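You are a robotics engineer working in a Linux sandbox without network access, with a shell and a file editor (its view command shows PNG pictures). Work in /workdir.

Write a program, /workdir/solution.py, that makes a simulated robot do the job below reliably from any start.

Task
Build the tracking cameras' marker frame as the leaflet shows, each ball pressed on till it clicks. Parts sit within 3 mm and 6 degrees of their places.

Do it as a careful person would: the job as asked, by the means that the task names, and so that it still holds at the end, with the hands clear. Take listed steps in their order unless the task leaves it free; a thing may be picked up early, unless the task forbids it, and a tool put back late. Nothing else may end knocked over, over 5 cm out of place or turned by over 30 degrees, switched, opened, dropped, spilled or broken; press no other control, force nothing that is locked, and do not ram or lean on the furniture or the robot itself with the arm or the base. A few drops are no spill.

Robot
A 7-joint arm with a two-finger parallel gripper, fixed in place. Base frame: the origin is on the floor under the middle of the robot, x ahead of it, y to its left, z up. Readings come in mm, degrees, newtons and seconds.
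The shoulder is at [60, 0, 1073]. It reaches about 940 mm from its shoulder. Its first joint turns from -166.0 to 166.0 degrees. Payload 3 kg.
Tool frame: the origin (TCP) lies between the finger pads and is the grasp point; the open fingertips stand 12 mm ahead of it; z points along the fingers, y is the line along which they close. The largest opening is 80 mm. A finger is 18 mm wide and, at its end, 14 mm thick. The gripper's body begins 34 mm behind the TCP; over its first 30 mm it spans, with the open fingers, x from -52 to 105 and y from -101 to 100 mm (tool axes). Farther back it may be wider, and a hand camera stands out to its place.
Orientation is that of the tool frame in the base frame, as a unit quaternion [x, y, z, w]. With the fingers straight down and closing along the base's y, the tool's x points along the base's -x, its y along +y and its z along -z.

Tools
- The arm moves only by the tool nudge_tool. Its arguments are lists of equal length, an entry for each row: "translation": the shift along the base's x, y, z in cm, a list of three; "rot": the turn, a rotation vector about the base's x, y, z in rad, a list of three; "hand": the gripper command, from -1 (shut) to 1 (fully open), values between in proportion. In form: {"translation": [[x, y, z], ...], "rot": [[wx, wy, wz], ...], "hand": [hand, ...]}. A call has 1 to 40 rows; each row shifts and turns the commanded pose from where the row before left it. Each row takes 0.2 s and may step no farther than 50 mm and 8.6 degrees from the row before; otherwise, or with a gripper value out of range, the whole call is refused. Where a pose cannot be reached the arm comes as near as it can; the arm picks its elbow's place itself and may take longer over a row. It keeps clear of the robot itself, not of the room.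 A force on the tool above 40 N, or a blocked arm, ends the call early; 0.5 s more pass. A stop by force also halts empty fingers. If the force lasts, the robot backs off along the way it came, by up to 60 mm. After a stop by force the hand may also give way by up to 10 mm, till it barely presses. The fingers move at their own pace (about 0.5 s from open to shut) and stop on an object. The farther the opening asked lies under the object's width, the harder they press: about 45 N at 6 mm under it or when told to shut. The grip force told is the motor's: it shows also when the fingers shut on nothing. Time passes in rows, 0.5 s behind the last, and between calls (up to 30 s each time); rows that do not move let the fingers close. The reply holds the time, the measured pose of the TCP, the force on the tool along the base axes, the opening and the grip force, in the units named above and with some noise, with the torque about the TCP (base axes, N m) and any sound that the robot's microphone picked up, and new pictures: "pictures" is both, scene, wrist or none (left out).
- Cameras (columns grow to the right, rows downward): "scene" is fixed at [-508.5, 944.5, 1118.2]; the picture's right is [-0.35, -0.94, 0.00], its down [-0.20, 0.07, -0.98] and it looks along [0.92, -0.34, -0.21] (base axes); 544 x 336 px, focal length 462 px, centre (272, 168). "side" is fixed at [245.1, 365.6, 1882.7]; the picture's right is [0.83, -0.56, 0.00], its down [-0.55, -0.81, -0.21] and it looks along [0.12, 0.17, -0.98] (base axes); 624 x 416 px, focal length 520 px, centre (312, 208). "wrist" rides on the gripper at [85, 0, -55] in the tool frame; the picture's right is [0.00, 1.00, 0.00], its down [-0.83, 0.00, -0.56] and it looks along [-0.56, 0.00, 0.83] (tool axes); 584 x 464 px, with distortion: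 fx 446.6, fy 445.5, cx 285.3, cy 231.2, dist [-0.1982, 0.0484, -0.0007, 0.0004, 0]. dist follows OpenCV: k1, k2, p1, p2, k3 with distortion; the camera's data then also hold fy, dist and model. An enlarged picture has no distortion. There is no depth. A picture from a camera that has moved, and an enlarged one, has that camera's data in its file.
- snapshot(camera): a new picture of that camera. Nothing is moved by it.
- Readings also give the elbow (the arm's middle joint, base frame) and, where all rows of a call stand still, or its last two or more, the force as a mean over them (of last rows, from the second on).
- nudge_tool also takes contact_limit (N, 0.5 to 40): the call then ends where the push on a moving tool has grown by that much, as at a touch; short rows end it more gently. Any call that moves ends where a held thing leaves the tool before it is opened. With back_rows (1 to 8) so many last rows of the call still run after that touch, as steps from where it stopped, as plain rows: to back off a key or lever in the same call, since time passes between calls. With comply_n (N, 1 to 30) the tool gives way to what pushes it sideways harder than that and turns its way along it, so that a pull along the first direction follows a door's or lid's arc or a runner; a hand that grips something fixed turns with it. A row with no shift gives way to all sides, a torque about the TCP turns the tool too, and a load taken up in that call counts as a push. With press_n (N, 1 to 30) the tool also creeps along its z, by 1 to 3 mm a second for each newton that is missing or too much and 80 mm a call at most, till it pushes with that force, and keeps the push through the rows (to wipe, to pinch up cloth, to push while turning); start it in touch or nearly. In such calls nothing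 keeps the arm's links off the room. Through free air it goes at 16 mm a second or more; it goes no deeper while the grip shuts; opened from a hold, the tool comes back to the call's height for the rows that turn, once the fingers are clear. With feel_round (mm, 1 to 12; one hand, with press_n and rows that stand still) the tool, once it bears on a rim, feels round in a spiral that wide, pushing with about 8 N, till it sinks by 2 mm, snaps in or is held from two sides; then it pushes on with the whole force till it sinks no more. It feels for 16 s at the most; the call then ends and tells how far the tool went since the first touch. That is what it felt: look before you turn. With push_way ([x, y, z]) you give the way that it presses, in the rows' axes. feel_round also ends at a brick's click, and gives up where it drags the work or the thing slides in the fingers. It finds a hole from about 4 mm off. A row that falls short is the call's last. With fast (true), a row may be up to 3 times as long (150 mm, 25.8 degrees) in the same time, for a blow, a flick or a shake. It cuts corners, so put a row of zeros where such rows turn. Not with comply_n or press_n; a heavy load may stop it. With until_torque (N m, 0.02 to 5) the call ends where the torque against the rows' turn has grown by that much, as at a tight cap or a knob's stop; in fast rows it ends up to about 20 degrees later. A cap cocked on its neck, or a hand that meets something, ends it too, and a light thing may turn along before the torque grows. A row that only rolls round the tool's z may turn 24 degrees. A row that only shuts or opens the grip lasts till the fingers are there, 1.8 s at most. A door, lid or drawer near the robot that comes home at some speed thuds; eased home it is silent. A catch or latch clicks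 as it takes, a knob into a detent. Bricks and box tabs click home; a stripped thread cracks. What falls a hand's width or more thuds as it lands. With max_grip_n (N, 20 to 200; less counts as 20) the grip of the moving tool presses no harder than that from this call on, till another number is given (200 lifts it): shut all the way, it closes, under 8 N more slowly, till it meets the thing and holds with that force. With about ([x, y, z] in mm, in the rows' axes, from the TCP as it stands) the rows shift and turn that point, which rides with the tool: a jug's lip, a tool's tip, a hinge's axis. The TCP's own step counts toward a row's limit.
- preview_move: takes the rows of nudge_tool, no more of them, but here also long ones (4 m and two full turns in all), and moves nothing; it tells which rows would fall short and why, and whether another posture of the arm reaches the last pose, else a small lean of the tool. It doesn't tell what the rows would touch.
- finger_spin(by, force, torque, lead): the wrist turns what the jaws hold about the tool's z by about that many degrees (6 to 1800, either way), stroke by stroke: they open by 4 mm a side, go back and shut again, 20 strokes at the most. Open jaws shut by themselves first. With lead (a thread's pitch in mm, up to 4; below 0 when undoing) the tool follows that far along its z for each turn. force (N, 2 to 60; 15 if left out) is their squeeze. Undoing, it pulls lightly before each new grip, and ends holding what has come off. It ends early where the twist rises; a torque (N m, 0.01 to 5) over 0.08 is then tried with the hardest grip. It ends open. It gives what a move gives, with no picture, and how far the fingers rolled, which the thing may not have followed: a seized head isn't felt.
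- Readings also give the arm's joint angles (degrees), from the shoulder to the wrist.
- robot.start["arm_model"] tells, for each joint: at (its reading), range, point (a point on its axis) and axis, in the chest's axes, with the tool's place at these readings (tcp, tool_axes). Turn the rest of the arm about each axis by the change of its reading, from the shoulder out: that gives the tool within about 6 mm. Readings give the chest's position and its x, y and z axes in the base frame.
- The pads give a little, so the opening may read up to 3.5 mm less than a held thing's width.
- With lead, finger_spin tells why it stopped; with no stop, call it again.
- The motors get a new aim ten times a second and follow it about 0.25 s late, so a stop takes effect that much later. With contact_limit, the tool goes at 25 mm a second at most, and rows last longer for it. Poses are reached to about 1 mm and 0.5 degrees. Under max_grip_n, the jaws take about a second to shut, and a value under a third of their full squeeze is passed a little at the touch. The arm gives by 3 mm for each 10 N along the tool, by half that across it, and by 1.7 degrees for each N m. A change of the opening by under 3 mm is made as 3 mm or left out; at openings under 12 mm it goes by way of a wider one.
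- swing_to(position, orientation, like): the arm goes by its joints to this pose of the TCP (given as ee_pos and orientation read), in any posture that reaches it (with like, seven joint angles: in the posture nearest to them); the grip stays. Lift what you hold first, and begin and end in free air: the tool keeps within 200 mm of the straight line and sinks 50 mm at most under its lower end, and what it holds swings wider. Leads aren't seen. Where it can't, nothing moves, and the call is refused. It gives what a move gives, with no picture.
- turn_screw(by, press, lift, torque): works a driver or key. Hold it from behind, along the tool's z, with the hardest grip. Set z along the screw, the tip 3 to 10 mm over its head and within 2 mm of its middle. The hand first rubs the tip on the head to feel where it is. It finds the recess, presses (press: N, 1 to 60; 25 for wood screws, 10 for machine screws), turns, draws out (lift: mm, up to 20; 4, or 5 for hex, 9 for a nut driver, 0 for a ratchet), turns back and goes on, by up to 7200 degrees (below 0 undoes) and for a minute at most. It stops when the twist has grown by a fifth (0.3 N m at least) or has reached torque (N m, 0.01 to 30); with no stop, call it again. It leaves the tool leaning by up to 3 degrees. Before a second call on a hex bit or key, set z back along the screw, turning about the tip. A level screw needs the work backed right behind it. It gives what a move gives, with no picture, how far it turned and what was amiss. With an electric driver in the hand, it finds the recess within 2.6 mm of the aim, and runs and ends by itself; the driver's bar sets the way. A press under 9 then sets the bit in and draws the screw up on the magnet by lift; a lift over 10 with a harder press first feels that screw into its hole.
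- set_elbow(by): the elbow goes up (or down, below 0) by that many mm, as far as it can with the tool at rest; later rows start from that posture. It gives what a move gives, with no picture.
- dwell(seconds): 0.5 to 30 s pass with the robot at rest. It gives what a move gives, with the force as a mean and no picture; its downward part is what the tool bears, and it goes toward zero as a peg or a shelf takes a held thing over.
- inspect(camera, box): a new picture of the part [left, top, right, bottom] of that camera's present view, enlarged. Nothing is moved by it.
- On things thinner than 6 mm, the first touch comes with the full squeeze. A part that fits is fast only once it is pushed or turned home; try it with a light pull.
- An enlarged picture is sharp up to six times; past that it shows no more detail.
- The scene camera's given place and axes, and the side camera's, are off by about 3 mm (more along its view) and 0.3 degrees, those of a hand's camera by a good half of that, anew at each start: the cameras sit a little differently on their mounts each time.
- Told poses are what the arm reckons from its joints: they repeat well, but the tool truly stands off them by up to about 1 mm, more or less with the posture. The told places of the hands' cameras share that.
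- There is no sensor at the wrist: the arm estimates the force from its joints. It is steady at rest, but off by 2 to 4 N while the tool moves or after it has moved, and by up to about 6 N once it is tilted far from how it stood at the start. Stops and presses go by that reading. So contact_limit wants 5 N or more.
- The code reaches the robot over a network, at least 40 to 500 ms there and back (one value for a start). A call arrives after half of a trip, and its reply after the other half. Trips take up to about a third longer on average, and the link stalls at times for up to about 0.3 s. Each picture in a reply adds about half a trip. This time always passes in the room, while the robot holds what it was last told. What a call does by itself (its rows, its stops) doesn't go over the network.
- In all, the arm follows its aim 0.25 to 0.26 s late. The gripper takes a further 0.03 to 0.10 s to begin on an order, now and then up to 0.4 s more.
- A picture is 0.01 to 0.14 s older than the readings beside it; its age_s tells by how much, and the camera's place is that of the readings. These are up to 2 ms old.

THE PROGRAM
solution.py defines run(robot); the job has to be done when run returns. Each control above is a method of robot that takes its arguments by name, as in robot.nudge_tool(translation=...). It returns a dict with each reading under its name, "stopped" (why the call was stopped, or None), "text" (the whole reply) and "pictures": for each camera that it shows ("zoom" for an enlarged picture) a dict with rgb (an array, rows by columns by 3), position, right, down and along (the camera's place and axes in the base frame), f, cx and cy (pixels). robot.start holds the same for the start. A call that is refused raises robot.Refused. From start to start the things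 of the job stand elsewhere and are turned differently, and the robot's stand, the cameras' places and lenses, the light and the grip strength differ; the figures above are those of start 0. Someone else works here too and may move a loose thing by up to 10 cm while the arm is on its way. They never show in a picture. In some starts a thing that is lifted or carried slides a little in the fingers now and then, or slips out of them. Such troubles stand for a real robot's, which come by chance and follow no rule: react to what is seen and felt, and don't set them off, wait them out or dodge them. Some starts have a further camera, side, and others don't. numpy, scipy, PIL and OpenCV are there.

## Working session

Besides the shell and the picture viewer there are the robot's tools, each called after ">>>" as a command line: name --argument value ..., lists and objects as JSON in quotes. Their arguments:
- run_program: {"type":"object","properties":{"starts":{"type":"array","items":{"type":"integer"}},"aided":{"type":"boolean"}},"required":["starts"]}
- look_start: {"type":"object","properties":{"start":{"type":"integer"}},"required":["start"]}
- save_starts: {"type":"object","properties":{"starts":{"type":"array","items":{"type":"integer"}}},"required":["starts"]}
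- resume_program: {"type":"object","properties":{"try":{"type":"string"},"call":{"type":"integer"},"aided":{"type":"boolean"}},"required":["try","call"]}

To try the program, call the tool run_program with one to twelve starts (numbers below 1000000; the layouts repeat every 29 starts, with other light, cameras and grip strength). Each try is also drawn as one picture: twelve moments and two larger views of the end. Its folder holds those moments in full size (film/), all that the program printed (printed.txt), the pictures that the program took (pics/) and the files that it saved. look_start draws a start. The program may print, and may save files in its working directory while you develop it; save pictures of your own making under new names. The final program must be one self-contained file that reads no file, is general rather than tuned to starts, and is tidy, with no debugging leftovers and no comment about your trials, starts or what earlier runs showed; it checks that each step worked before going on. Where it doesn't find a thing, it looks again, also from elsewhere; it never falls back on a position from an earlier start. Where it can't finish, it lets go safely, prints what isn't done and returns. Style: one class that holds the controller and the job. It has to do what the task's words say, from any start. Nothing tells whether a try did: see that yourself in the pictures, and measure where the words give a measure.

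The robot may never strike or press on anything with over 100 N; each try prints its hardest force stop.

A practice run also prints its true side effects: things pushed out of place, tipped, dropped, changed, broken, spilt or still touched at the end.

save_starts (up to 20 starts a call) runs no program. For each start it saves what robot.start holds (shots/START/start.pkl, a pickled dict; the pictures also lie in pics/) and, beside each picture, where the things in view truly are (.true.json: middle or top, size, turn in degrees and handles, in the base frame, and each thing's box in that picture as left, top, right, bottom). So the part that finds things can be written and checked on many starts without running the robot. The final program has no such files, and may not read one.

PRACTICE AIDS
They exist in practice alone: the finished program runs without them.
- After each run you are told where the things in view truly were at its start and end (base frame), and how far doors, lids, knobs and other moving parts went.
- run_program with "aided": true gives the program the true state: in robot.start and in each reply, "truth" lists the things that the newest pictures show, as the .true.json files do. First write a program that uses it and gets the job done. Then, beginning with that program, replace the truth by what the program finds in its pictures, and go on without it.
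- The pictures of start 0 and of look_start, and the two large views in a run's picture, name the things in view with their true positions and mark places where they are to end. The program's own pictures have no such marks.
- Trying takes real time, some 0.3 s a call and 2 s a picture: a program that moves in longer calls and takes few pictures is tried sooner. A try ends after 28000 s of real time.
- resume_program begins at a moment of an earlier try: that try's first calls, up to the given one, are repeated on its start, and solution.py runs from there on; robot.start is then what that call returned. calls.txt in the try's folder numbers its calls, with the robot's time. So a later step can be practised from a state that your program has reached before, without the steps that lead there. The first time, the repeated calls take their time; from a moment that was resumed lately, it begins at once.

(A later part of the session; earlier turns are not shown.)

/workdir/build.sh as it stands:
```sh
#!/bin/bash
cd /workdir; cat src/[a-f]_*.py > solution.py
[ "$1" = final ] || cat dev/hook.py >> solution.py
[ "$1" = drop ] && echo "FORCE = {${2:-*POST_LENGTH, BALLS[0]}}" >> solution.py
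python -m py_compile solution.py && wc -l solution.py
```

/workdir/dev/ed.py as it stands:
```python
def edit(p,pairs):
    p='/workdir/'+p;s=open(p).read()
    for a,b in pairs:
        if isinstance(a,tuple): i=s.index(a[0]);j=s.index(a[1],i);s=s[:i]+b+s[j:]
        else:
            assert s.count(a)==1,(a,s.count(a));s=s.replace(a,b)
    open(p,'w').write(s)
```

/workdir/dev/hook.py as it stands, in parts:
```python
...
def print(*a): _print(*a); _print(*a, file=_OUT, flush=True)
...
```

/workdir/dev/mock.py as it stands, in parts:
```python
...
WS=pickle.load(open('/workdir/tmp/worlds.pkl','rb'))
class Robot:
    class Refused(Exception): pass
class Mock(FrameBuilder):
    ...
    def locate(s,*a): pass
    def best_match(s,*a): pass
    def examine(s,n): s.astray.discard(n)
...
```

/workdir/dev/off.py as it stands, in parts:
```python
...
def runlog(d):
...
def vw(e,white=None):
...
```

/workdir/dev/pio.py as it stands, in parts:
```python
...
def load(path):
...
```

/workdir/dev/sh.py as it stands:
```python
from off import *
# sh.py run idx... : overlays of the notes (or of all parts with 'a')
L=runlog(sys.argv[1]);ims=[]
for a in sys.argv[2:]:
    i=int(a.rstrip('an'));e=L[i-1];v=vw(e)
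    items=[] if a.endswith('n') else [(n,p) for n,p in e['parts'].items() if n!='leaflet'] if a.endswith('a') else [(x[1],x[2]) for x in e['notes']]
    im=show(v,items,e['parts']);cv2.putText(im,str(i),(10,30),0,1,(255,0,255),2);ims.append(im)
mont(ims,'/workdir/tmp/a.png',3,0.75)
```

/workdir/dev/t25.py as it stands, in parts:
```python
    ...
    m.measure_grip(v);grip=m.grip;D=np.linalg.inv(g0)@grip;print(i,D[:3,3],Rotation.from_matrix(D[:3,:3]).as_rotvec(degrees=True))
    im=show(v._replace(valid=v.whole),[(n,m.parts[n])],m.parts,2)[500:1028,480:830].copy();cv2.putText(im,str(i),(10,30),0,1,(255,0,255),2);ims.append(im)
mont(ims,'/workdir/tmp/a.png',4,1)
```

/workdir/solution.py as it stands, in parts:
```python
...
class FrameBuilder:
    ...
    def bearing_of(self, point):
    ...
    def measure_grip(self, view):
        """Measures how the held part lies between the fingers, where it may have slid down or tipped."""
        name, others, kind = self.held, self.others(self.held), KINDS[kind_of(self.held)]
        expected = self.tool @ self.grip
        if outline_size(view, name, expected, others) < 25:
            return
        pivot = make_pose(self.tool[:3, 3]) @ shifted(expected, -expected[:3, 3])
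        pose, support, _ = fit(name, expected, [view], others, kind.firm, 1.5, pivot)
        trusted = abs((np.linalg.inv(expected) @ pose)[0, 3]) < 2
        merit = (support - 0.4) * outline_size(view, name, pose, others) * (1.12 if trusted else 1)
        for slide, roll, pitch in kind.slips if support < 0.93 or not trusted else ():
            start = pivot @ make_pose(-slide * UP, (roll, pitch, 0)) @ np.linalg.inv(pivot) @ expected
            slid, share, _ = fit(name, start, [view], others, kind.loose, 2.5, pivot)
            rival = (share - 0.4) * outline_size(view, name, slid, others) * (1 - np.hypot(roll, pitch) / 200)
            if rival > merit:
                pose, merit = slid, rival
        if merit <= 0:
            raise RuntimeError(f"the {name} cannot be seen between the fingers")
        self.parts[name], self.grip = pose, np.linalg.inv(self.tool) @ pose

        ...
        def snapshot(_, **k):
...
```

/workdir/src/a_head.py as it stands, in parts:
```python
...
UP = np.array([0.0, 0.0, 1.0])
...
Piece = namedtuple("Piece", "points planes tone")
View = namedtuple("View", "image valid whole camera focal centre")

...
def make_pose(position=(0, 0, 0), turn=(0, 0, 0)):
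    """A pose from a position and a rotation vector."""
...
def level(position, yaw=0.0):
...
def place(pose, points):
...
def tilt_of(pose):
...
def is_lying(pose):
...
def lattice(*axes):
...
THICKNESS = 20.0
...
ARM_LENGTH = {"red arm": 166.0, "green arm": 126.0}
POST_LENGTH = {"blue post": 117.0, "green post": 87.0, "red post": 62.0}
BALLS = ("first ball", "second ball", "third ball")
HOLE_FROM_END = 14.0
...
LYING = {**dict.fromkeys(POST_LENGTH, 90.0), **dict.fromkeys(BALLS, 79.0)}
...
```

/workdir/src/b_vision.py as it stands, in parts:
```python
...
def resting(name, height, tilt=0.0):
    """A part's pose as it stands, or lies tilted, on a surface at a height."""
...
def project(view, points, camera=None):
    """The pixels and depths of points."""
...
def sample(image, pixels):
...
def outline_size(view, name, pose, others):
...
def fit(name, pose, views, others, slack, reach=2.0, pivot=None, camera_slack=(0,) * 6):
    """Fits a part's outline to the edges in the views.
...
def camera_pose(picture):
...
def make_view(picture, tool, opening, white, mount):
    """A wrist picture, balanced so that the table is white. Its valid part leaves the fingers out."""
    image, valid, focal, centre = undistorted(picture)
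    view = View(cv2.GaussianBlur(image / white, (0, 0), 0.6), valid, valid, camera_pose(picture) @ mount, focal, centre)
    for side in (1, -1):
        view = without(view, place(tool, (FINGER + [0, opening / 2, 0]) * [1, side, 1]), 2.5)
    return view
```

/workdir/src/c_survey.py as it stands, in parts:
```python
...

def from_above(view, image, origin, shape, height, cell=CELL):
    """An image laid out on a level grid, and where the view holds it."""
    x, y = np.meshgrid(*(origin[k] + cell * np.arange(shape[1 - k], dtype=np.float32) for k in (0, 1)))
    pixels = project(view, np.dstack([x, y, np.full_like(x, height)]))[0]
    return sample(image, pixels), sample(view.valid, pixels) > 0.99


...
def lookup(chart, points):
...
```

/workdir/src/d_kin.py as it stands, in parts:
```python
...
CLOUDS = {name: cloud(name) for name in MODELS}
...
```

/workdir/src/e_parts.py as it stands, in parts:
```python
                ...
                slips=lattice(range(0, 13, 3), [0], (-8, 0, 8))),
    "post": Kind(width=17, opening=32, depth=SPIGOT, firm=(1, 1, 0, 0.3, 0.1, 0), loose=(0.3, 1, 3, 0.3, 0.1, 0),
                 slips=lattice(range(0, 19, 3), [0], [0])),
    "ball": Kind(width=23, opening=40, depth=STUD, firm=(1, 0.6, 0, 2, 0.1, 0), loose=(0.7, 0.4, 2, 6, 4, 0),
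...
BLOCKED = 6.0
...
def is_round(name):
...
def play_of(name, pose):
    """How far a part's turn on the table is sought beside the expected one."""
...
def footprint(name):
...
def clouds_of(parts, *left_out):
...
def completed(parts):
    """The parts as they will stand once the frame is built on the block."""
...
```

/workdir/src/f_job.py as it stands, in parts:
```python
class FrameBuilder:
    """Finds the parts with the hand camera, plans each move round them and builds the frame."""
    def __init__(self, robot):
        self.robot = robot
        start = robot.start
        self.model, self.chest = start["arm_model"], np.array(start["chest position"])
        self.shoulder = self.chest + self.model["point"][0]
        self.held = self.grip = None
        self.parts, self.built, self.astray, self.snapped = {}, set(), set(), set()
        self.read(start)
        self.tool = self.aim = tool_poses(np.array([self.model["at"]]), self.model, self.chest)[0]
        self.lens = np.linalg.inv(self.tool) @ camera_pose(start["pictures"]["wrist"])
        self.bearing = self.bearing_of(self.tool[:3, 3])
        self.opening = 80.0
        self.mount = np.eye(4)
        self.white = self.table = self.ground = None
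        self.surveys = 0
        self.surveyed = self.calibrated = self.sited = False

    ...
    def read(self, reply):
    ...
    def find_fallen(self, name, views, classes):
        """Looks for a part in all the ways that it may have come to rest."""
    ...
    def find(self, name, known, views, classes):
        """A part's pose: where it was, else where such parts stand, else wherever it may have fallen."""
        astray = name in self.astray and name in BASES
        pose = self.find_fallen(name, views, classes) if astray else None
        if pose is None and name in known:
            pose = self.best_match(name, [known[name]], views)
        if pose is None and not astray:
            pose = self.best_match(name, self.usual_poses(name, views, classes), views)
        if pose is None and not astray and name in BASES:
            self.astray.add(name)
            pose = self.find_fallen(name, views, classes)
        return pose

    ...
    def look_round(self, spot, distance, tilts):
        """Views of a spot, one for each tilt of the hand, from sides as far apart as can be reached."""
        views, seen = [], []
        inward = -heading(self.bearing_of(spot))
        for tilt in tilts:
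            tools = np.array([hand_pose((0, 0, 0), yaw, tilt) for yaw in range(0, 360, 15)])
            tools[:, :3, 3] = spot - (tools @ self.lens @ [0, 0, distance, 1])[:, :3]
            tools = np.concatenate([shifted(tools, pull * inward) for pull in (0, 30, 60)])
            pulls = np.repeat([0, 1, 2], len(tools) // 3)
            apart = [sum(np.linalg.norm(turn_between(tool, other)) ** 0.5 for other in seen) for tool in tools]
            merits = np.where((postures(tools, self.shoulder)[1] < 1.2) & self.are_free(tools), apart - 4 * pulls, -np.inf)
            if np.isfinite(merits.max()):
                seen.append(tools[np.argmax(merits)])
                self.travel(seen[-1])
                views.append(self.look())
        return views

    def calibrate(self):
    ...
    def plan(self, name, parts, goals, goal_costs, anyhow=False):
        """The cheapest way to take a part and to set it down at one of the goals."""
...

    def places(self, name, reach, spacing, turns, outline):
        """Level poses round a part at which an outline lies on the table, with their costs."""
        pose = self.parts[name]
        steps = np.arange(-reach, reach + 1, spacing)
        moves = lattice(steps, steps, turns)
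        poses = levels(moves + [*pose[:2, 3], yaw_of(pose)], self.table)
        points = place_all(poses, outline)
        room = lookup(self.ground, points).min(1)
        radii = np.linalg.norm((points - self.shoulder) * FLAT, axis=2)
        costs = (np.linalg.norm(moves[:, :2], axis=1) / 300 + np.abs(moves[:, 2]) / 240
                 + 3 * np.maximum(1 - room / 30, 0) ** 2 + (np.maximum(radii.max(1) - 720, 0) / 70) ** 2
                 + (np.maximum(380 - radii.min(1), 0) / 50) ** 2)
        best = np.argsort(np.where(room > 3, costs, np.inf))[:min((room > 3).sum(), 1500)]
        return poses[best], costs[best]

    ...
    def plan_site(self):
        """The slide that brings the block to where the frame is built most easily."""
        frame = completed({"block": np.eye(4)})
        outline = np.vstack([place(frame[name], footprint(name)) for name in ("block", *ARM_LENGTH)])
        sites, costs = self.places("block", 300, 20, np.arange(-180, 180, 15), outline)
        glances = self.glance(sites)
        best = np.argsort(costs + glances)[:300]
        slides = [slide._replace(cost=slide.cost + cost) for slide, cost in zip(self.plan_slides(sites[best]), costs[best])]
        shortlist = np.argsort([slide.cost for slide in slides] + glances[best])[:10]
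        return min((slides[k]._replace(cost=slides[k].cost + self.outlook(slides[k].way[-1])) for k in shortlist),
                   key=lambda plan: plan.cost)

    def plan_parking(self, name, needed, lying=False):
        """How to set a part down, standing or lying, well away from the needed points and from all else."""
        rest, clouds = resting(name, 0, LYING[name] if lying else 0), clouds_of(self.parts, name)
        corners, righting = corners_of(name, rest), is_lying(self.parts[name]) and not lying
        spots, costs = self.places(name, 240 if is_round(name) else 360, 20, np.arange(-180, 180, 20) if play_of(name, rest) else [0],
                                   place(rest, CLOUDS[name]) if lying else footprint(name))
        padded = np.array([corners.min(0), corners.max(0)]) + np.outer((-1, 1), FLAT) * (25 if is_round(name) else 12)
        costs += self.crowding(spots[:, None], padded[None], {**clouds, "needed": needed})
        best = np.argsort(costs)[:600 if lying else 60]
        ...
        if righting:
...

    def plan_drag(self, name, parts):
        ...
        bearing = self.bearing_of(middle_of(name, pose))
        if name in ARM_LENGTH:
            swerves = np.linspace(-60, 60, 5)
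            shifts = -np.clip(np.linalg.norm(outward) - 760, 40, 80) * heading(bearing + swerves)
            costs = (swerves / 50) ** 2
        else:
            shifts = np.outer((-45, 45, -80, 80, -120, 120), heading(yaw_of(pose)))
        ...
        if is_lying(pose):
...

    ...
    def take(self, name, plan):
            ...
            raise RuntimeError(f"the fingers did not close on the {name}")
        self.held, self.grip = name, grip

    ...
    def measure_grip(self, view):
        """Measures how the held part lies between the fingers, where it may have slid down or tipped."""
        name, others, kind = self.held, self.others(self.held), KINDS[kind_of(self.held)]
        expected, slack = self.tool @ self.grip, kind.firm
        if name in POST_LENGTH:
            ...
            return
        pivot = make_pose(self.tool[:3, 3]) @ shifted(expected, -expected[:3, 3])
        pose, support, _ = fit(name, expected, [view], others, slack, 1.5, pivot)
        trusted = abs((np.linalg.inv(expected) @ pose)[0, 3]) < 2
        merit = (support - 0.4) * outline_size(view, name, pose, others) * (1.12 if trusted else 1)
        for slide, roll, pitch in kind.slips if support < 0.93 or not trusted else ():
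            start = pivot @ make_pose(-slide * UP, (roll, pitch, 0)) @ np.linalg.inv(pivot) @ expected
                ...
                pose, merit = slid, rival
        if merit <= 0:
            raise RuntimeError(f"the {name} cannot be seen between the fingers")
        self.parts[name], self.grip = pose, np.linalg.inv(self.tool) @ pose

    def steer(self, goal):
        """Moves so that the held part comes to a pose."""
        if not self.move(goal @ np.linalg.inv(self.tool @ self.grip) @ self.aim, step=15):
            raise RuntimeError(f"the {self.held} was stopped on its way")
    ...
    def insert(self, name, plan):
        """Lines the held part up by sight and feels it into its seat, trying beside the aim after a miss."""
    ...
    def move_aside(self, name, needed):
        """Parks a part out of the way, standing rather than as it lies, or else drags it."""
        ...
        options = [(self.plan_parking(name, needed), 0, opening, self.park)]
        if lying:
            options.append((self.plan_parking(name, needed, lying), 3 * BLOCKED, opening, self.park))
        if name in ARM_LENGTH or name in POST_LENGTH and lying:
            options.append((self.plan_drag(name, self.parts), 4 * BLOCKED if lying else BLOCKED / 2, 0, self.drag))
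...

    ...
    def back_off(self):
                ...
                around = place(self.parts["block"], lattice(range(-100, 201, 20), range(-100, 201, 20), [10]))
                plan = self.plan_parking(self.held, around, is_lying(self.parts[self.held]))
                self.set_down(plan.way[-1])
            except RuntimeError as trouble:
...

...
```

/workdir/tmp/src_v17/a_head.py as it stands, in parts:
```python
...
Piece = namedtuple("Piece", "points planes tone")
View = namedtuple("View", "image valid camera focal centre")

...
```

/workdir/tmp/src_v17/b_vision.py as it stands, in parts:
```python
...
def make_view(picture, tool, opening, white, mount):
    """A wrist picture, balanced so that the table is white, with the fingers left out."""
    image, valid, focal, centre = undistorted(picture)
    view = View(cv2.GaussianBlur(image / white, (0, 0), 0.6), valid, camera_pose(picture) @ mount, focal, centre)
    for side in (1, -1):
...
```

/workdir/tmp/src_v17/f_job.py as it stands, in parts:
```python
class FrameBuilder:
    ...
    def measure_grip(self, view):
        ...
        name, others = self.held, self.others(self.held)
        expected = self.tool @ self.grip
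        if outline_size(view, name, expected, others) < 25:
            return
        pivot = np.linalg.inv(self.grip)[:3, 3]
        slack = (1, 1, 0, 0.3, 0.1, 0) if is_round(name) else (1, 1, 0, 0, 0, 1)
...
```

View /workdir/tmp/a.png

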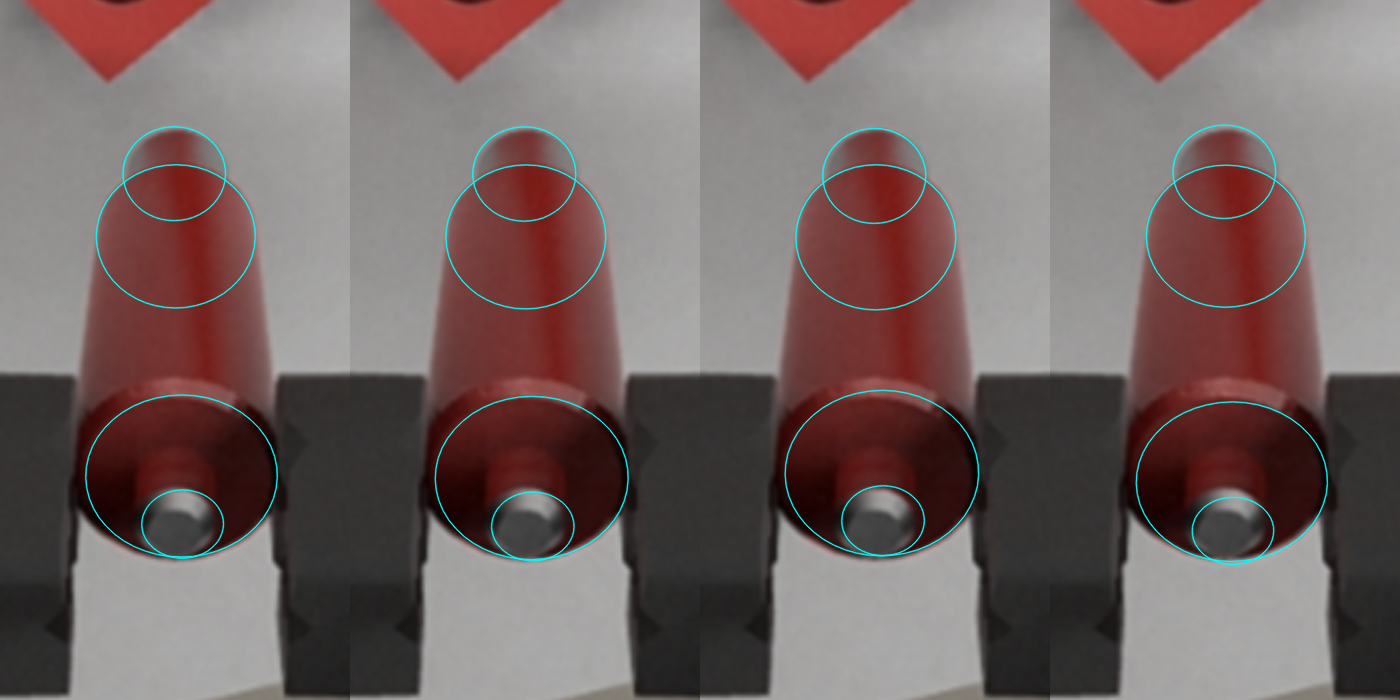

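```bash
cd /workdir; python - <<'E'
import sys; sys.path.insert(0,'dev')
from ed import edit
edit('src/e_parts.py',[("""loose=(0.3, 1, 3, 0.3, 0.1, 0),
                 slips=lattice(range(0, 19, 3), [0], [0])),""","""loose=(0.5, 1, 3, 0.3, 1.5, 0),
                 slips=lattice(range(0, 22, 3), [0], (-5, 0, 5))),""")])
edit('src/f_job.py',[("self.held = self.grip = None","self.held = self.grip = self.first_grip = None"),
("self.held, self.grip = name, grip","self.held, self.grip, self.first_grip = name, grip, grip"),
(("""        for slide, roll, pitch in kind.slips if""","""        if merit <= 0:"""),
"""        starts = [(expected, 0.0)] + [
            (pivot @ make_pose(-slide * UP, (roll, pitch, 0)) @ np.linalg.inv(pivot) @ self.tool @ self.first_grip,
             np.hypot(roll, pitch)) for slide, roll, pitch in kind.slips]
        for start, tipping in starts if support < 0.93 or not trusted else ():
            slid, share, _ = fit(name, start, [view], others, kind.loose, 2.5, pivot)
            rival = (share - 0.4) * outline_size(view, name, slid, others) * (1 - tipping / 200)
            if rival > merit:
                pose, merit = slid, rival
""")])
E
cat > dev/t24.py <<'E'
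from off import *
from multiprocessing import Pool
def one(d):
    try: L=runlog(d)
    except Exception as e: return []
    out=[]
    for i,e in enumerate(L):
        if e['held'] in POST_LENGTH and any(x[0]=='grip' for x in e['notes']) and L[i-1]['held'] is None:
            grip=e['grip'];row=[];odd=False
            for j in range(i,min(i+5,len(L))):
                f=L[j]
                if f['held']!=e['held']: break
                m=FrameBuilder.__new__(FrameBuilder);m.held=e['held'];m.parts=dict(f['parts']);m.tool=f['tool'];m.grip=grip;m.first_grip=e['grip']
                try: m.measure_grip(vw(f))
                except RuntimeError: row.append('FAIL');odd=True;continue
                grip=m.grip;D=np.linalg.inv(e['grip'])@grip;p=Rotation.from_matrix(D[:3,:3]).as_rotvec(degrees=True)[1]
                old=[x for x in f['notes'] if x[0]=='grip'];O=np.linalg.inv(f['tool']@e['grip'])@old[0][2] if old else D
                odd|=np.abs((O-D)[:3,3]).max()>0.45 or abs(p)>0.4
                row.append(f"{D[0,3]:5.2f},{D[1,3]:5.2f},{D[2,3]:5.1f} p{p:4.1f} ({O[0,3]:.1f},{O[1,3]:.1f},{O[2,3]:.0f})")
            out.append(f"{d[:12]:12} {i+1:3} {e['held'][:3]} {' | '.join(row)}" if odd else '')
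    return out
if __name__=='__main__':
    ds=[d.split('/')[-1] for p in sys.argv[1:] for d in sorted(glob.glob(f'/workdir/runs/{p}*'))];n=0
    with Pool(2) as P:
        for o in P.imap(one,ds): n+=len(o);[print(x,flush=True) for x in o if x]
    print(n,'grips')
E
cd dev; timeout 570 python t24.py 017 018 019 02
```

```text
017_start12   49 gre -1.03, 0.73, -1.9 p 0.8 (0.2,0.7,-0) | -1.02, 0.73, -1.9 p 0.8 (0.3,0.8,-0) | -0.78, 0.79, -1.6 p 0.6 (0.3,0.8,-0)
017_start2    46 gre -0.26, 0.03,  0.0 p 0.0 (-0.3,0.0,0) | -1.01, 0.05, -0.9 p 0.8 (-0.3,0.1,0) | -0.06, 0.02,  0.1 p 0.1 (-0.3,0.1,0)
017_start20   52 blu -1.92,-0.29, -3.8 p 0.4 (-0.2,-0.2,0) | -1.91,-0.26, -3.8 p 0.4 (-0.2,-0.4,0) | -1.85,-0.21, -3.8 p 0.4 (-0.2,-0.4,0)
017_start20   58 gre -1.96,-0.04, -0.7 p 1.4 (-1.1,-0.0,-0) | -2.04, 0.03, -0.8 p 1.5 (-1.1,-0.0,0) | -2.04, 0.09, -0.8 p 1.5 (-1.1,-0.0,0) | -2.04, 0.11, -0.8 p 1.5 (-1.1,0.0,0)
017_start20   65 red -0.33,-0.52, -0.0 p 0.0 (-0.0,-0.0,0) | -0.31,-0.53,  0.0 p 0.0 (0.0,0.0,0) | -0.31,-0.55,  0.0 p 0.0 (0.0,0.0,0) | -0.32,-0.52, -0.0 p 0.0 (-0.0,0.0,0)
017_start26   58 gre -1.39,-0.49, -0.0 p 0.0 (0.6,-0.4,-0) | -1.44,-0.40, -0.0 p 0.0 (0.6,-0.3,-0) | -1.45,-0.35, -0.0 p 0.0 (0.3,-0.3,-1)
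017_start26   64 red -1.07,-1.09,  0.0 p 0.0 (-0.0,0.0,0) | -1.08,-1.07, -0.0 p 0.0 (0.0,0.0,0) | -1.07,-1.06, -0.0 p 0.0 (-0.0,0.0,0)
017_start3    52 red  0.08,-0.37,  0.0 p 0.0 (0.0,0.0,0) | -2.52,-0.28, -1.9 p 3.7 (-0.0,0.0,0) | -2.52,-0.28, -1.9 p 3.7 (0.0,0.0,0)
020_start2    78 blu -0.74, 0.28,-14.6 p-0.6 (-0.7,0.0,0) | -0.73, 0.36,-14.6 p-0.6 (-0.3,0.1,0) | -0.73,-0.41,-14.6 p-0.6 (-0.3,-0.5,-0) | -0.64, 0.10,-14.6 p-0.6 (-0.2,-0.0,-0) | -0.65, 0.57,-14.6 p-0.6 (-0.1,0.4,0)
021_start1    75 gre -0.46,-0.54, -0.3 p 0.3 (-0.2,-0.5,-0) | -0.46,-0.46, -0.3 p 0.3 (-0.2,-0.5,-0) | -0.46,-0.46, -0.3 p 0.3 (0.0,-0.5,-0)
021_start1    81 red -0.53,-0.66, -0.0 p 0.0 (-0.0,-0.0,0) | -0.53,-0.62, -0.0 p 0.0 (0.0,-0.0,-0) | -0.53,-0.61, -0.0 p-0.0 (-0.0,-0.0,-0)
021_start10   72 gre FAIL
021_start20   59 blu -1.97,-0.14, -3.6 p 1.0 (-0.1,-0.1,-0) | -1.92,-0.01, -3.6 p 1.0 (-0.1,-0.3,-0) | -1.95, 0.00, -3.6 p 1.0 (-0.1,-0.3,0)
021_start20   65 gre -2.35, 0.09, -2.2 p 1.7 (-0.6,0.2,-0) | -1.44, 0.13, -1.0 p 1.0 (-0.7,0.2,-0) | -1.44, 0.15, -1.0 p 1.0 (-0.7,0.2,-0)
021_start20   74 red -0.31,-0.23, -0.0 p 0.0 (0.0,0.0,0) |  0.15,-0.26,  0.6 p-0.1 (0.0,0.0,0) | -0.14,-0.26, -0.1 p 0.2 (0.0,0.0,0)
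022_start12   46 gre -1.21,-0.30, -1.8 p 0.9 (0.1,-0.2,0) | -1.21,-0.37, -1.8 p 0.9 (-0.0,-0.2,0) | -1.21,-0.38, -1.8 p 0.9 (-0.0,-0.2,0)
022_start26   68 red -0.15,-0.44, -0.0 p-0.0 (0.0,0.0,0) | -3.86,-0.54, -2.7 p 5.1 (0.0,0.0,0) | -2.55,-0.53, -1.4 p 3.7 (-0.0,0.0,0)
023_start0    52 red -2.62,-1.11, -0.1 p 3.8 (-0.0,0.0,0) | -2.60,-1.17, -0.1 p 3.8 (0.0,0.0,0) | -2.59,-1.19, -0.1 p 3.8 (0.0,0.0,0)
023_start28   55 gre  0.13, 0.11,  0.0 p-0.0 (0.1,0.1,-0) | -0.22, 0.10, -0.7 p 0.2 (0.2,0.1,0) |  0.00, 0.12, -2.1 p-0.0 (0.2,0.1,0)
023_start28   61 red -2.20,-0.14, -1.2 p 3.3 (0.0,0.0,0) | -2.18,-0.14, -1.2 p 3.3 (0.0,0.0,0) | -2.06,-0.15, -0.7 p 3.2 (0.0,0.0,0)
024_start35  118 gre -0.08,-0.63, -0.3 p 0.5 (0.0,-0.0,0) |  0.69,-0.59, -0.2 p-0.0 (0.0,0.0,0) |  0.69,-0.58, -0.2 p-0.0 (0.0,0.0,0)
024_start35  124 red -0.24, 0.04, -0.2 p 0.3 (-0.0,-0.0,0) | -0.21, 0.13, -0.2 p 0.3 (0.0,0.0,0) | -0.21, 0.10, -1.0 p 0.2 (0.0,-0.0,0)
024_start37   52 red -0.34, 0.29,  0.6 p 0.4 (0.0,0.0,0) | -0.33, 0.31,  0.6 p 0.4 (0.0,0.0,0) | -0.67, 0.30,  0.1 p 0.7 (0.0,0.0,0)
024_start44   58 red -4.74, 0.01,-20.4 p 5.9 (-0.0,0.0,0) | -4.74,-0.01,-20.4 p 5.9 (0.0,0.0,0) | -4.45,-0.36,-18.9 p 5.8 (-0.0,-0.0,0) | -3.13, 0.71, -1.4 p 4.5 (0.0,0.0,0) | -3.13, 0.67, -1.4 p 4.5 (-0.0,-0.0,0)
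57 grips
```

```bash
cd /workdir; python - <<'E'
import sys; sys.path.insert(0,'dev')
from ed import edit
edit('src/a_head.py',[('"image valid whole camera focal centre"','"image valid camera focal centre"')])
edit('src/b_vision.py',[("0.6), valid, valid, camera_pose(picture)","0.6), valid, camera_pose(picture)"),
('''balanced so that the table is white. Its valid part leaves the fingers out."""''','''balanced so that the table is white, with the fingers left out."""''')])
edit('src/e_parts.py',[("""loose=(0.5, 1, 3, 0.3, 1.5, 0),
                 slips=lattice(range(0, 22, 3), [0], (-5, 0, 5))),""","""loose=(0.3, 1, 3, 0.3, 0.1, 0),
                 slips=lattice(range(0, 22, 3), [0], [0])),""")])
edit('src/f_job.py',[(("        expected, slack = self.tool @ self.grip, kind.firm","        pivot = make_pose(self.tool[:3, 3])"),
"""        expected = self.tool @ self.grip
        if outline_size(view, name, expected, others) < (12 if name in POST_LENGTH else 25):
            return
"""),("others, slack, 1.5, pivot)","others, kind.firm, 1.5, pivot)")])
E
cd dev; timeout 570 python t24.py 017 018 019 02
```

```text
017_start20   52 blu -0.20,-0.17,  0.0 p-0.0 (-0.2,-0.2,0) | -0.33,-0.30, -0.5 p 0.0 (-0.2,-0.4,0) | -0.42,-0.33, -0.5 p 0.0 (-0.2,-0.4,0)
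017_start20   65 red -0.33,-0.51, -0.0 p 0.0 (-0.0,-0.0,0) | -0.32,-0.53, -0.0 p 0.0 (0.0,0.0,0) | -0.32,-0.53, -0.0 p 0.0 (0.0,0.0,0) | -0.32,-0.53, -0.0 p 0.0 (-0.0,0.0,0)
017_start26   58 gre -1.40,-0.44, -0.0 p 0.0 (0.6,-0.4,-0) | -1.43,-0.38, -0.0 p 0.0 (0.6,-0.3,-0) | -1.58,-0.37, -0.0 p 0.0 (0.3,-0.3,-1)
017_start26   64 red -1.08,-1.07, -0.0 p 0.0 (-0.0,0.0,0) | -1.09,-1.09, -0.0 p 0.0 (0.0,0.0,0) | -1.09,-1.09, -0.0 p 0.0 (-0.0,0.0,0)
020_start2    78 blu -0.36, 0.19,-13.2 p 0.0 (-0.7,0.0,0) | -0.42, 0.28,-13.2 p 0.0 (-0.3,0.1,0) | -0.46,-0.44,-13.2 p 0.0 (-0.3,-0.5,-0) | -0.36, 0.08,-13.2 p 0.0 (-0.2,-0.0,-0) | -0.35, 0.54,-13.2 p 0.1 (-0.1,0.4,0)
021_start1    81 red -0.55,-0.64, -0.0 p 0.0 (-0.0,-0.0,0) | -0.55,-0.61, -0.0 p 0.0 (0.0,-0.0,-0) | -0.55,-0.61, -0.0 p 0.0 (-0.0,-0.0,-0)
022_start26   68 red -0.15,-0.48,  0.0 p 0.0 (0.0,0.0,0) | -0.15,-0.50,  0.0 p 0.0 (0.0,0.0,0) | -0.15,-0.50,  0.0 p 0.0 (-0.0,0.0,0)
023_start0    52 red -1.16,-1.14, -0.0 p 0.0 (-0.0,0.0,0) | -1.18,-1.18, -0.0 p 0.0 (0.0,0.0,0) | -1.18,-1.18, -0.0 p 0.0 (0.0,0.0,0)
024_start35  118 gre  0.30,-0.58, -0.0 p-0.0 (0.0,-0.0,0) |  0.30,-0.58, -0.0 p-0.0 (0.0,0.0,0) |  0.30,-0.58, -0.0 p-0.0 (0.0,0.0,0)
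024_start37   52 red -0.58, 0.28, -0.0 p 0.0 (0.0,0.0,0) | -0.58, 0.28, -0.0 p 0.0 (0.0,0.0,0) | -0.58, 0.28, -0.0 p 0.0 (0.0,0.0,0)
024_start44   58 red  0.08, 0.14,-15.5 p-0.0 (-0.0,0.0,0) | -0.60, 0.14,-15.5 p 0.0 (0.0,0.0,0) | -0.60, 0.14,-15.5 p 0.0 (-0.0,-0.0,0) | -0.60, 0.14,-15.5 p 0.0 (0.0,0.0,0) | -0.60, 0.14,-15.5 p 0.0 (-0.0,-0.0,0)
57 grips
```

```bash
cd /workdir; python - <<'E'
import sys; sys.path.insert(0,'dev')
from ed import edit
edit('src/f_job.py',[("""            raise RuntimeError(f"the {name} cannot be seen between the fingers")
""","""            raise RuntimeError(f"the {name} cannot be seen between the fingers")
        if name in POST_LENGTH and (self.tool @ self.first_grip - pose)[2, 3] > 9:
            # A post that hangs by the fingertips may have tipped; its top, between them, tells by how much.
            whole = view._replace(valid=np.ones_like(view.valid))
            pose = fit(name, pose, [whole], others, (0.5, 1, 5, 0.3, 4, 0), 5, pivot)[0]
""")])
E
cd dev; timeout 570 python t24.py 020_start2 024_start44 | grep "blu\|red"; python - <<'E'
import re
s=open('/workdir/dev/t25.py').read().replace("m.grip=grip","m.grip=grip;m.first_grip=g0").replace("valid=v.whole","valid=v.valid*0+1");open('/workdir/dev/t25.py','w').write(s)
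E
python t25.py 024_start44 58 59 60 61
```

```text
020_start2    78 blu -0.68, 0.30,-13.7 p 0.1 (-0.7,0.0,0) | -0.57, 0.38,-13.5 p 0.1 (-0.3,0.1,0) | -0.65,-0.48,-13.7 p 0.1 (-0.3,-0.5,-0) | -0.40, 0.11,-13.4 p 0.0 (-0.2,-0.0,-0) | -0.43, 0.61,-13.4 p 0.1 (-0.1,0.4,0)
024_start44   58 red -4.48, 0.01,-20.8 p 4.5 (-0.0,0.0,0) | -4.23, 0.02,-21.3 p 4.4 (0.0,0.0,0) | -4.23, 0.02,-21.3 p 4.4 (-0.0,-0.0,0) | -4.23, 0.02,-21.3 p 4.4 (0.0,0.0,0) | -4.23, 0.02,-21.3 p 4.4 (-0.0,-0.0,0)
58 [ -4.48   0.01 -20.76] [-0.11  4.55 -0.  ]
59 [ -4.23   0.02 -21.31] [-0.22  4.41  0.  ]
60 [ -4.23   0.02 -21.31] [-0.22  4.41  0.  ]
61 [ -4.23   0.02 -21.31] [-0.22  4.41  0.  ]
```

```bash
cd /workdir; python - <<'E'
import sys; sys.path.insert(0,'dev')
from ed import edit
edit('src/f_job.py',[("""        rest, clouds = resting(name, 0, LYING[name] if lying else 0), clouds_of(self.parts, name)
""","""        tilt = max(LYING[name], tilt_of(self.parts[name]) - 45) if lying else 0
        rest, clouds = resting(name, 0, tilt), clouds_of(self.parts, name)
""")])
edit('src/c_survey.py',[("def from_above(","""def hole_evidence(views, name, pose):
    \"\"\"How much darker an arm is where its hole should be than at the like spot of its other end.\"\"\"
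    spots = place(pose, np.linspace((HOLE_FROM_END, 0, THICKNESS), (ARM_LENGTH[name] - HOLE_FROM_END, 0, THICKNESS), 7))
    evidence = 0.0
    for view in views:
        pixels = project(view, spots)[0][None]
        light, seen = sample(view.image, pixels)[0].max(1), sample(view.valid, pixels)[0] > 0.99
        if seen.sum() > 2:
            shade = seen * np.maximum(1 - light / np.median(light[seen]), 0)
            evidence += shade[-1] - shade[0]
    return evidence


def from_above(""")])
E
cat > dev/t27.py <<'E'
from off import *
from multiprocessing import Pool
def one(d):
    try: L=runlog(d)
    except Exception as e: return ''
    out=[]
    for n in ARM_LENGTH:
        ap=[(i,x[2]) for i,e in enumerate(L) for x in e['notes'] if x[0]=='locate' and x[1]==n and x[3]==1 and not e['held'] and n not in e['built'] and L[i-1]['held'] is None]
        if len(L)<24 or n not in L[22]['parts']: continue
        sv=hole_evidence([vw(e) for e in L[14:22]],n,L[22]['parts'][n])
        out.append(f"{n[0]} {sv:5.2f} ["+' '.join(f'{hole_evidence([vw(L[i])],n,p):.2f}' for i,p in ap[:8])+']')
    return f'{d:12} '+'   '.join(out)
if __name__=='__main__':
    ds=[d.split('/')[-1] for p in sys.argv[1:] for d in sorted(glob.glob(f'/workdir/runs/{p}*'))]
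    with Pool(2) as P: print('\n'.join(P.map(one,ds)))
E
cd dev; timeout 570 python t27.py 016 017 021 022 023 024
```

```text
016_start1   r  2.94 [0.87 0.76]   g  1.95 [0.60]
016_start10  r  2.24 [0.82 0.80]   g  2.92 [0.83]
016_start23  r  3.04 [0.80]   g  3.92 [0.52]
017_start12  r  4.41 [0.80]   g  3.96 [0.90]
017_start2   r  2.24 [0.78]   g  3.37 [0.68]
017_start20  r  0.21 [0.76]   g  3.15 [0.78 0.79]
017_start26  r  2.13 [0.55]   g  2.32 [0.81 0.45]
017_start3   r  3.35 [0.00]   g  2.83 [0.84]
017_start5   r  3.08 []   g  3.77 []
017_start7   r  2.31 [-0.05 0.65]   g  2.31 []
017_start9   r  2.94 [0.70]   g  3.34 [0.94]
021_start1   r  2.98 [0.87]   g  1.98 [0.57 0.64 -0.10]
021_start10  r  2.27 [0.80]   g  3.00 [0.83]
021_start20  r  2.16 [0.78]   g  3.16 [0.85 0.79]
021_start5   r  3.02 [0.81]   g  3.80 [0.86 0.78]
022_start12  r  4.40 [0.81]   g  3.81 [0.89]
022_start26  r  2.09 [0.54]   g  2.29 [0.80 0.44]
023_start0   r  4.43 [0.68]   g  4.65 [0.44]
023_start28  r  2.27 []   g  3.07 [0.91 0.76 0.84]
023_start6   r -2.89 [-0.83 0.49 0.86 0.82 0.82]   g  2.44 [0.74 0.54]
024_start35  r -0.82 [0.01 -0.54 0.53]   g  2.40 [0.80 0.70 -0.78 0.69 0.52]
024_start37  r  2.88 [0.56]   g  2.23 [0.82]
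024_start40  r  1.48 [0.82]   g  3.13 [0.87]
024_start44  r  2.20 [0.85]   g  3.10 [0.60]
```

```bash
cd /workdir; python - <<'E'
import sys; sys.path.insert(0,'dev')
from ed import edit
edit('src/c_survey.py',[("""def hole_evidence(views, name, pose):
    \"\"\"How much darker an arm is where its hole should be than at the like spot of its other end.\"\"\"
""","""def right_way_round(views, name, pose):
    \"\"\"An arm's pose, turned end for end if the views show its dark hole where the dovetail should be.\"\"\"
"""),("    return evidence\n","    return pose if evidence > -0.3 else pose @ level((ARM_LENGTH[name], 0, 0), 180)\n")])
edit('src/f_job.py',[(("""        if name in ARM_LENGTH:
            pose = self.parts[name]
            best =""","""        return view
"""),"""        if name in ARM_LENGTH:
            self.parts[name] = right_way_round([view], name, self.parts[name])
            if self.parts[name][:3, 0] @ plan.way[0][:3, 0] < 0:
                raise RuntimeError(f"the {name} lies the other way round")
"""),
("""            pose = self.find_fallen(name, views, classes)
        return pose
""","""            pose = self.find_fallen(name, views, classes)
        return right_way_round(views, name, pose) if pose is not None and name in ARM_LENGTH else pose
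""")])
E
./build.sh; cd dev; sed -i 's/^    def best_match(s,\*a): pass//' mock.py; sed -i 's/^class Robot:/right_way_round=lambda v,n,p:p\nFrameBuilder.approach.__globals__["right_way_round"]=right_way_round\nclass Robot:/' mock.py
cat > t28.py <<'E'
from mock import *
m=Mock(1);n=BALLS[0];m.parts=completed(m.parts)|{b:m.parts[b] for b in BALLS}
for tilt in (79,115,150):
  for xy in ((330,520),(600,420),(420,250)):
    for yaw in (0,90,180,270):
        m.parts[n]=level((*xy,774),yaw)@resting(n,0,tilt);need=np.vstack([*clouds_of(completed({'block':m.parts['block']})).values()])
        print(f'{m.plan_parking(n,need).cost:.1f}/{m.plan_parking(n,need,True).cost:.1f}',end=' ')
    print(tilt,xy,lookup(m.ground,np.array([*xy,0])).round(),flush=True)
E
timeout 400 python t28.py; python sh.py 024_start35 80 88a
```

```text
1773 solution.py
6.9/0.6 1.2/0.7 1.8/0.8 2.4/0.9 79 (330, 520) 137.0
1.2/0.5 9.2/0.6 8.0/1.1 1.3/0.1 79 (600, 420) 85.0
1.1/0.4 2.0/0.8 2.0/0.8 1.0/0.5 79 (420, 250) 11.0
inf/inf inf/1.4 inf/1.3 inf/1.7 115 (330, 520) 137.0
inf/1.4 inf/1.5 inf/inf inf/1.3 115 (600, 420) 85.0
inf/0.9 inf/1.1 inf/1.0 inf/1.3 115 (420, 250) 11.0
inf/inf inf/1.5 inf/1.4 inf/inf 150 (330, 520) 137.0
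inf/1.9 inf/inf inf/inf inf/2.4 150 (600, 420) 85.0
inf/1.6 inf/1.7 inf/1.8 inf/2.0 150 (420, 250) 11.0
```

```bash
cd /workdir; grep "p80\]" runs/024_start35/trace.txt | cut -c1-420; grep -v "^\[.*\]    [lgrhw]" runs/024_start35/trace.txt | cut -c1-150 | sed -n '45,80p'
```

```text
[495 p80]    loc block 1 d [-0.07 -1.03  0.45] 0.12 sup 0.94 z 0.23
[499 p80]    STOP stopped in row 10: the force on the tool changed by as much as was asked; the commanded pose now lies on the row's line, as far along as the tool got None [0.5, -0.8, -1.2] [-0.04 -0.1  15.3 ] []
[523 p88] PARK ('green post',) () cost 0.8 cpu 0.6 grip [ 0.  0. 67.] tilt 10 [769.99  65.71] -43 -> [ 749.99 -134.29] -43
[523 p88] TAKE ('green post',) () cost 0.8 cpu 0.0 grip [ 0.  0. 67.] tilt 10 [769.99  65.71] -43 -> [ 749.99 -134.29] -43
[578 p91]    sink 5.7/12.0 lag 1.2 F [-0.2, 0.0, 0.7] drift [0.1 0. ]
[583 p91] SET [ 749.99 -134.29  774.77] False
[583 p91] SITE () () cost 20.7 cpu 12.1 grip [25.46 25.46 15.  ] tilt 0 [726.44 158.25] -50 -> [726.44 218.25] -50
[583 p91] TAKE ('block',) () cost 20.7 cpu 0.0 grip [25.46 25.46 15.  ] tilt 0 [726.44 158.25] -50 -> [726.44 218.25] -50
[625 p94] PARK ('red arm',) () cost 3.3 cpu 0.8 grip [102.8   0.   16. ] tilt -10 [746.07 539.79] -107 -> [706.07 479.79] -87
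[625 p94] TAKE ('red arm',) () cost 3.3 cpu 0.0 grip [102.8   0.   16. ] tilt -10 [746.07 539.79] -107 -> [706.07 479.79] -87
[654 p97]    sink 6.2/12.0 lag 2.3 F [0.0, -0.3, 1.8] drift [-0.1  0.2]
[660 p97] SET [706.07 479.79 774.77] False
[660 p97] TAKE ('red arm',) () cost 1.7 cpu 0.0 grip [42.  0. 16.] tilt 10 [707.34 478.8 ] -87 -> [744.5  197.81] -49
[700 p102]    sink 6.3/6.0 lag -0.1 F [-1.3, 0.7, -3.8] drift [0.7 0.1] from [-0.17  0.08  0.28] [ 0.25  0.08 -0.32]
[710 p102]    sink 16.4/19.0 lag 3.5 F [-2.3, 0.7, 3.9] drift [-0.3 -0.1]
[716 p103] TAKE ('green arm',) () cost 2.0 cpu 0.0 grip [54.  0. 16.] tilt -10 [774.67 338.52] -60 -> [747.19 232.23] 41
[764 p108]    sink 6.8/6.0 lag 0.2 F [-0.6, 0.6, -2.9] drift [0.4 0. ] from [-0.68  0.17  0.15] [-0.14 -0.   -0.01]
[774 p108]    sink 14.4/18.4 lag 3.8 F [-1.5, 0.6, 4.2] drift [0.7 0.5]
[780 p109] TAKE ('blue post',) () cost 0.1 cpu 0.0 grip [ 0.  0. 97.] tilt 10 [785.28  12.03] -28 -> [728.7  215.95] -34
[816 p114]    sink 7.1/6.0 lag -0.1 F [-0.2, 1.0, -1.8] drift [ 0.3 -0.7] from [ 0.03 -0.12 -0.28] [ 0.01  0.2  -0.38]
[824 p114]    sink 10.7/13.6 lag 3.2 F [-1.5, -1.3, 5.0] drift [0.1 0.6]
[829 p115] TAKE ('green post',) () cost 1.1 cpu 0.0 grip [ 0.  0. 67.] tilt 20 [ 749.48 -134.87] -58 -> [831.45 305.51] -19
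[882 p120]    sink 6.9/6.0 lag 0.6 F [-1.0, 0.1, -2.7] drift [-0.1 -0.1] from [0.3  0.24 0.54] [-0.38  0.13 -0.1 ]
[890 p120]    sink 12.5/14.6 lag 4.1 F [-3.4, -0.9, 4.1] drift [0.4 0.3]
[896 p121] TAKE ('red post',) () cost 0.9 cpu 0.0 grip [ 0.  0. 42.] tilt 10 [849.5  145.03] -0 -> [845.    83.53] 11
[939 p126]    sink 6.4/6.0 lag 0.1 F [0.3, 0.0, -1.8] drift [ 0.  -0.3] from [0.25 0.23 0.13] [-0.07 -0.06  0.16]
[948 p126]    sink 12.4/14.7 lag 3.7 F [-1.4, -0.8, 3.1] drift [ 0.4 -0.1]
[953 p127] TAKE ('first ball',) () cost 0.6 cpu 0.0 grip [ 0.  0. 19.] tilt 10 [711.    48.69] -58 -> [728.54 215.61] -49
[1003 p132]    sink 6.1/6.0 lag 0.7 F [-0.3, -0.6, -0.2] drift [ 0.7 -0.5] from [-0.63 -0.09  0.12] [ 0.4  -0.13 -0.04]
[1018 p133] TAKE ('second ball',) () cost 1.8 cpu 0.0 grip [ 0.  0. 19.] tilt 20 [727.12  -3.93] -58 -> [831.48 304.62] -19
[1068 p138]    sink 6.3/6.0 lag 0.9 F [-0.7, 0.1, -2.5] drift [0. 0.] from [-0.04 -0.25  0.35] [-0.38 -0.13 -0.2 ]
[1085 p139] TAKE ('third ball',) () cost 1.3 cpu 0.0 grip [ 0.  0. 19.] tilt 10 [742.46 -56.12] 107 -> [843.69  82.93] 86
[1129 p144]    sink 6.5/6.0 lag 0.5 F [0.3, 1.2, -3.0] drift [ 0.3 -0.1] from [-0.04  0.13 -0.19] [0.08 0.21 0.24]
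The frame is built.
cpu 224
```

```bash
cd /workdir; python - <<'E'
import sys; sys.path.insert(0,'dev')
from ed import edit
edit('src/f_job.py',[(("""    def plan_parking(self""","""        corners, righting ="""),
'''    def plan_parking(self, name, needed, tilt=0.0):
        """How to set a part down, standing or tilted, well away from the needed points and from all else."""
        rest, clouds, lying = resting(name, 0, tilt), clouds_of(self.parts, name), tilt > 0
'''),
("""        spots, costs = self.places(name, 240 if is_round(name) else 360, 20, np.arange(-180, 180, 20) if play_of(name, rest) else [0],
                                   place(rest, CLOUDS[name]) if lying else footprint(name))
""","""        spots, costs = self.places(name, 240 if is_round(name) else 360, np.arange(-180, 180, 20) if play_of(name, rest) else [0],
                                   place(rest, CLOUDS[name]) if lying else footprint(name))
"""),
("def places(self, name, reach, spacing, turns, outline):","def places(self, name, reach, turns, outline):"),
("steps = np.arange(-reach, reach + 1, spacing)","steps = np.arange(-reach, reach + 1, 20)"),
("""self.places("block", 300, 20, np""","""self.places("block", 300, np"""),
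("""        if lying:
            options.append((self.plan_parking(name, needed, lying), 3 * BLOCKED, opening, self.park))
""","""        for turn in (45, 0)[:lying + (tilt_of(self.parts[name]) > 110)]:
            tilt = max(LYING[name], tilt_of(self.parts[name]) - turn)
            options.append((self.plan_parking(name, needed, tilt), 3 * BLOCKED - turn / 10, opening, self.park))
"""),
("""                plan = self.plan_parking(self.held, around, is_lying(self.parts[self.held]))
""","""                plan = self.plan_parking(self.held, around, LYING[self.held] if is_lying(self.parts[self.held]) else 0)
"""),
])
E
sed -i 's/\[:lying + (tilt_of(self.parts\[name\]) > 110)\]/[:int(lying) + int(tilt_of(self.parts[name]) > 110)]/' src/f_job.py
./build.sh; cd dev; cat > t28.py <<'E'
from mock import *
m=Mock(1);n=BALLS[0];m.parts=completed(m.parts)|{b:m.parts[b] for b in BALLS};need=np.vstack([*clouds_of(completed({'block':m.parts['block']})).values()])
def park(name,p): m.parts[name]=p.way[-1];print(f'{tilt_of(p.way[-1]):.0f}',end='>')
m.park=park
for tilt in (115,150):
  for xy in ((330,520),(600,420)):
    for yaw in (0,90,180,270):
        m.parts[n]=level((*xy,774),yaw)@resting(n,0,tilt)
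        try:
            for _ in range(6):
                if is_lying(m.parts[n]): m.move_aside(n,need)
        except RuntimeError: print('X',end='')
        print('  ',end='')
    print(tilt,xy,flush=True)
E
timeout 500 python t28.py
```

```text
1773 solution.py
115>79>0>  79>0>  79>0>  79>0>  115 (330, 520)
79>0>  79>0>  115>79>0>  79>0>  115 (600, 420)
150>105>79>0>  105>79>0>  105>79>0>  150>105>79>0>  150 (330, 520)
105>79>0>  150>105>79>0>  150>105>79>0>  105>79>0>  150 (600, 420)
```

```bash
cd /workdir; awk '{print}' runs/024_start44/calls.txt | grep -n " 83[4-9]\.\| 84[01]\." | cut -c1-140 | head; cat > dev/resume.py <<'E'
# resume.py run picture-index astray : appends a preset state to solution.py
import pickle,sys,numpy as np
e=pickle.load(open(f'/workdir/runs/{sys.argv[1]}/log.pkl','rb'))['log'][int(sys.argv[2])-1]
s=dict(parts={k:v.tolist() for k,v in e['parts'].items()},mount=e['mount'].tolist(),white=e['white'].tolist(),table=float(e['table']),built=e['built'],astray=set(sys.argv[3:]))
open('/workdir/solution.py','a').write(f'''
_S={s!r}
_init=FrameBuilder.__init__
def _init2(self, robot):
    _init(self, robot); self.parts={{k:np.array(v) for k,v in _S['parts'].items()}}; self.mount=np.array(_S['mount']); self.white=np.array(_S['white'],np.float32)
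    self.table=_S['table']; self.built=_S['built']; self.astray=_S['astray']; self.calibrated=True; self.bearing=self.bearing_of(self.parts['block'][:3,3])
    self.tool=self.aim=make_pose(robot.start["ee_pos"], Rotation.from_quat(robot.start["orientation"]).as_rotvec(degrees=True)); self.lens=np.linalg.inv(self.tool) @ camera_pose(robot.snapshot(camera="wrist")["pictures"]["wrist"])
FrameBuilder.__init__=_init2
''')
E
python dev/resume.py 024_start44 88 "third ball"; python -m py_compile solution.py
```

```text
650:650 835.8 s nudge_tool
651:651 837.3 s nudge_tool
652:652 838.5 s nudge_tool
653:653 840.2 s nudge_tool
```

```bash
cd /workdir; sed -n '654,660p' runs/024_start44/calls.txt
```

```text
654 842.9 s swing_to
655 843.1 s snapshot
656 845.2 s swing_to
657 845.4 s snapshot
658 846.9 s swing_to
659 847.1 s snapshot
660 848.7 s swing_to
```

>>> resume_program --try "024_start44" --call 655 --aided true

```text
start 44: the program ran to its end; ended at 1201 s after 283 calls; force stops 0; side effects: none; picture: runs/025_start44/film.png
truly, at the start (base frame, mm): corner block middle [391.0, 605.0, 784.0], turned 20.0 degrees; red arm middle [111.0, 745.0, 784.0], turned 149.0 degrees; green arm middle [215.0, 572.0, 784.0], turned -70.0 degrees; green post middle [453.0, 489.0, 823.0], turned -28.0 degrees; blue post middle [501.0, 463.0, 838.0], turned -28.0 degrees; red post middle [313.0, 568.0, 805.0], turned 83.0 degrees; marker ball middle [522.0, 385.0, 811.0], turned -28.0 degrees; marker ball middle [473.0, 410.0, 811.0], turned -28.0 degrees; marker ball middle [425.0, 436.0, 811.0], turned -28.0 degrees
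truly, at the end (base frame, mm): corner block middle [257.0, 722.0, 784.0], turned 159.0 degrees; red arm middle [158.0, 762.0, 784.0], turned 157.0 degrees; green arm middle [228.0, 640.0, 784.0], turned -109.0 degrees; green post middle [212.0, 594.0, 821.0], turned -34.0 degrees; blue post middle [257.0, 722.0, 836.0], turned -36.0 degrees; red post middle [93.0, 789.0, 809.0], turned 97.0 degrees; marker ball middle [257.0, 722.0, 904.0], turned -23.0 degrees; marker ball middle [212.0, 594.0, 874.0], turned -34.0 degrees; marker ball middle [93.0, 789.0, 849.0], turned -64.0 degrees; leaflet middle [296.0, 976.0, 907.0], turned -33.0 degrees; charging plug middle [453.0, 718.0, 778.0], turned 141.0 degrees
The frame is built.
cpu 34
```

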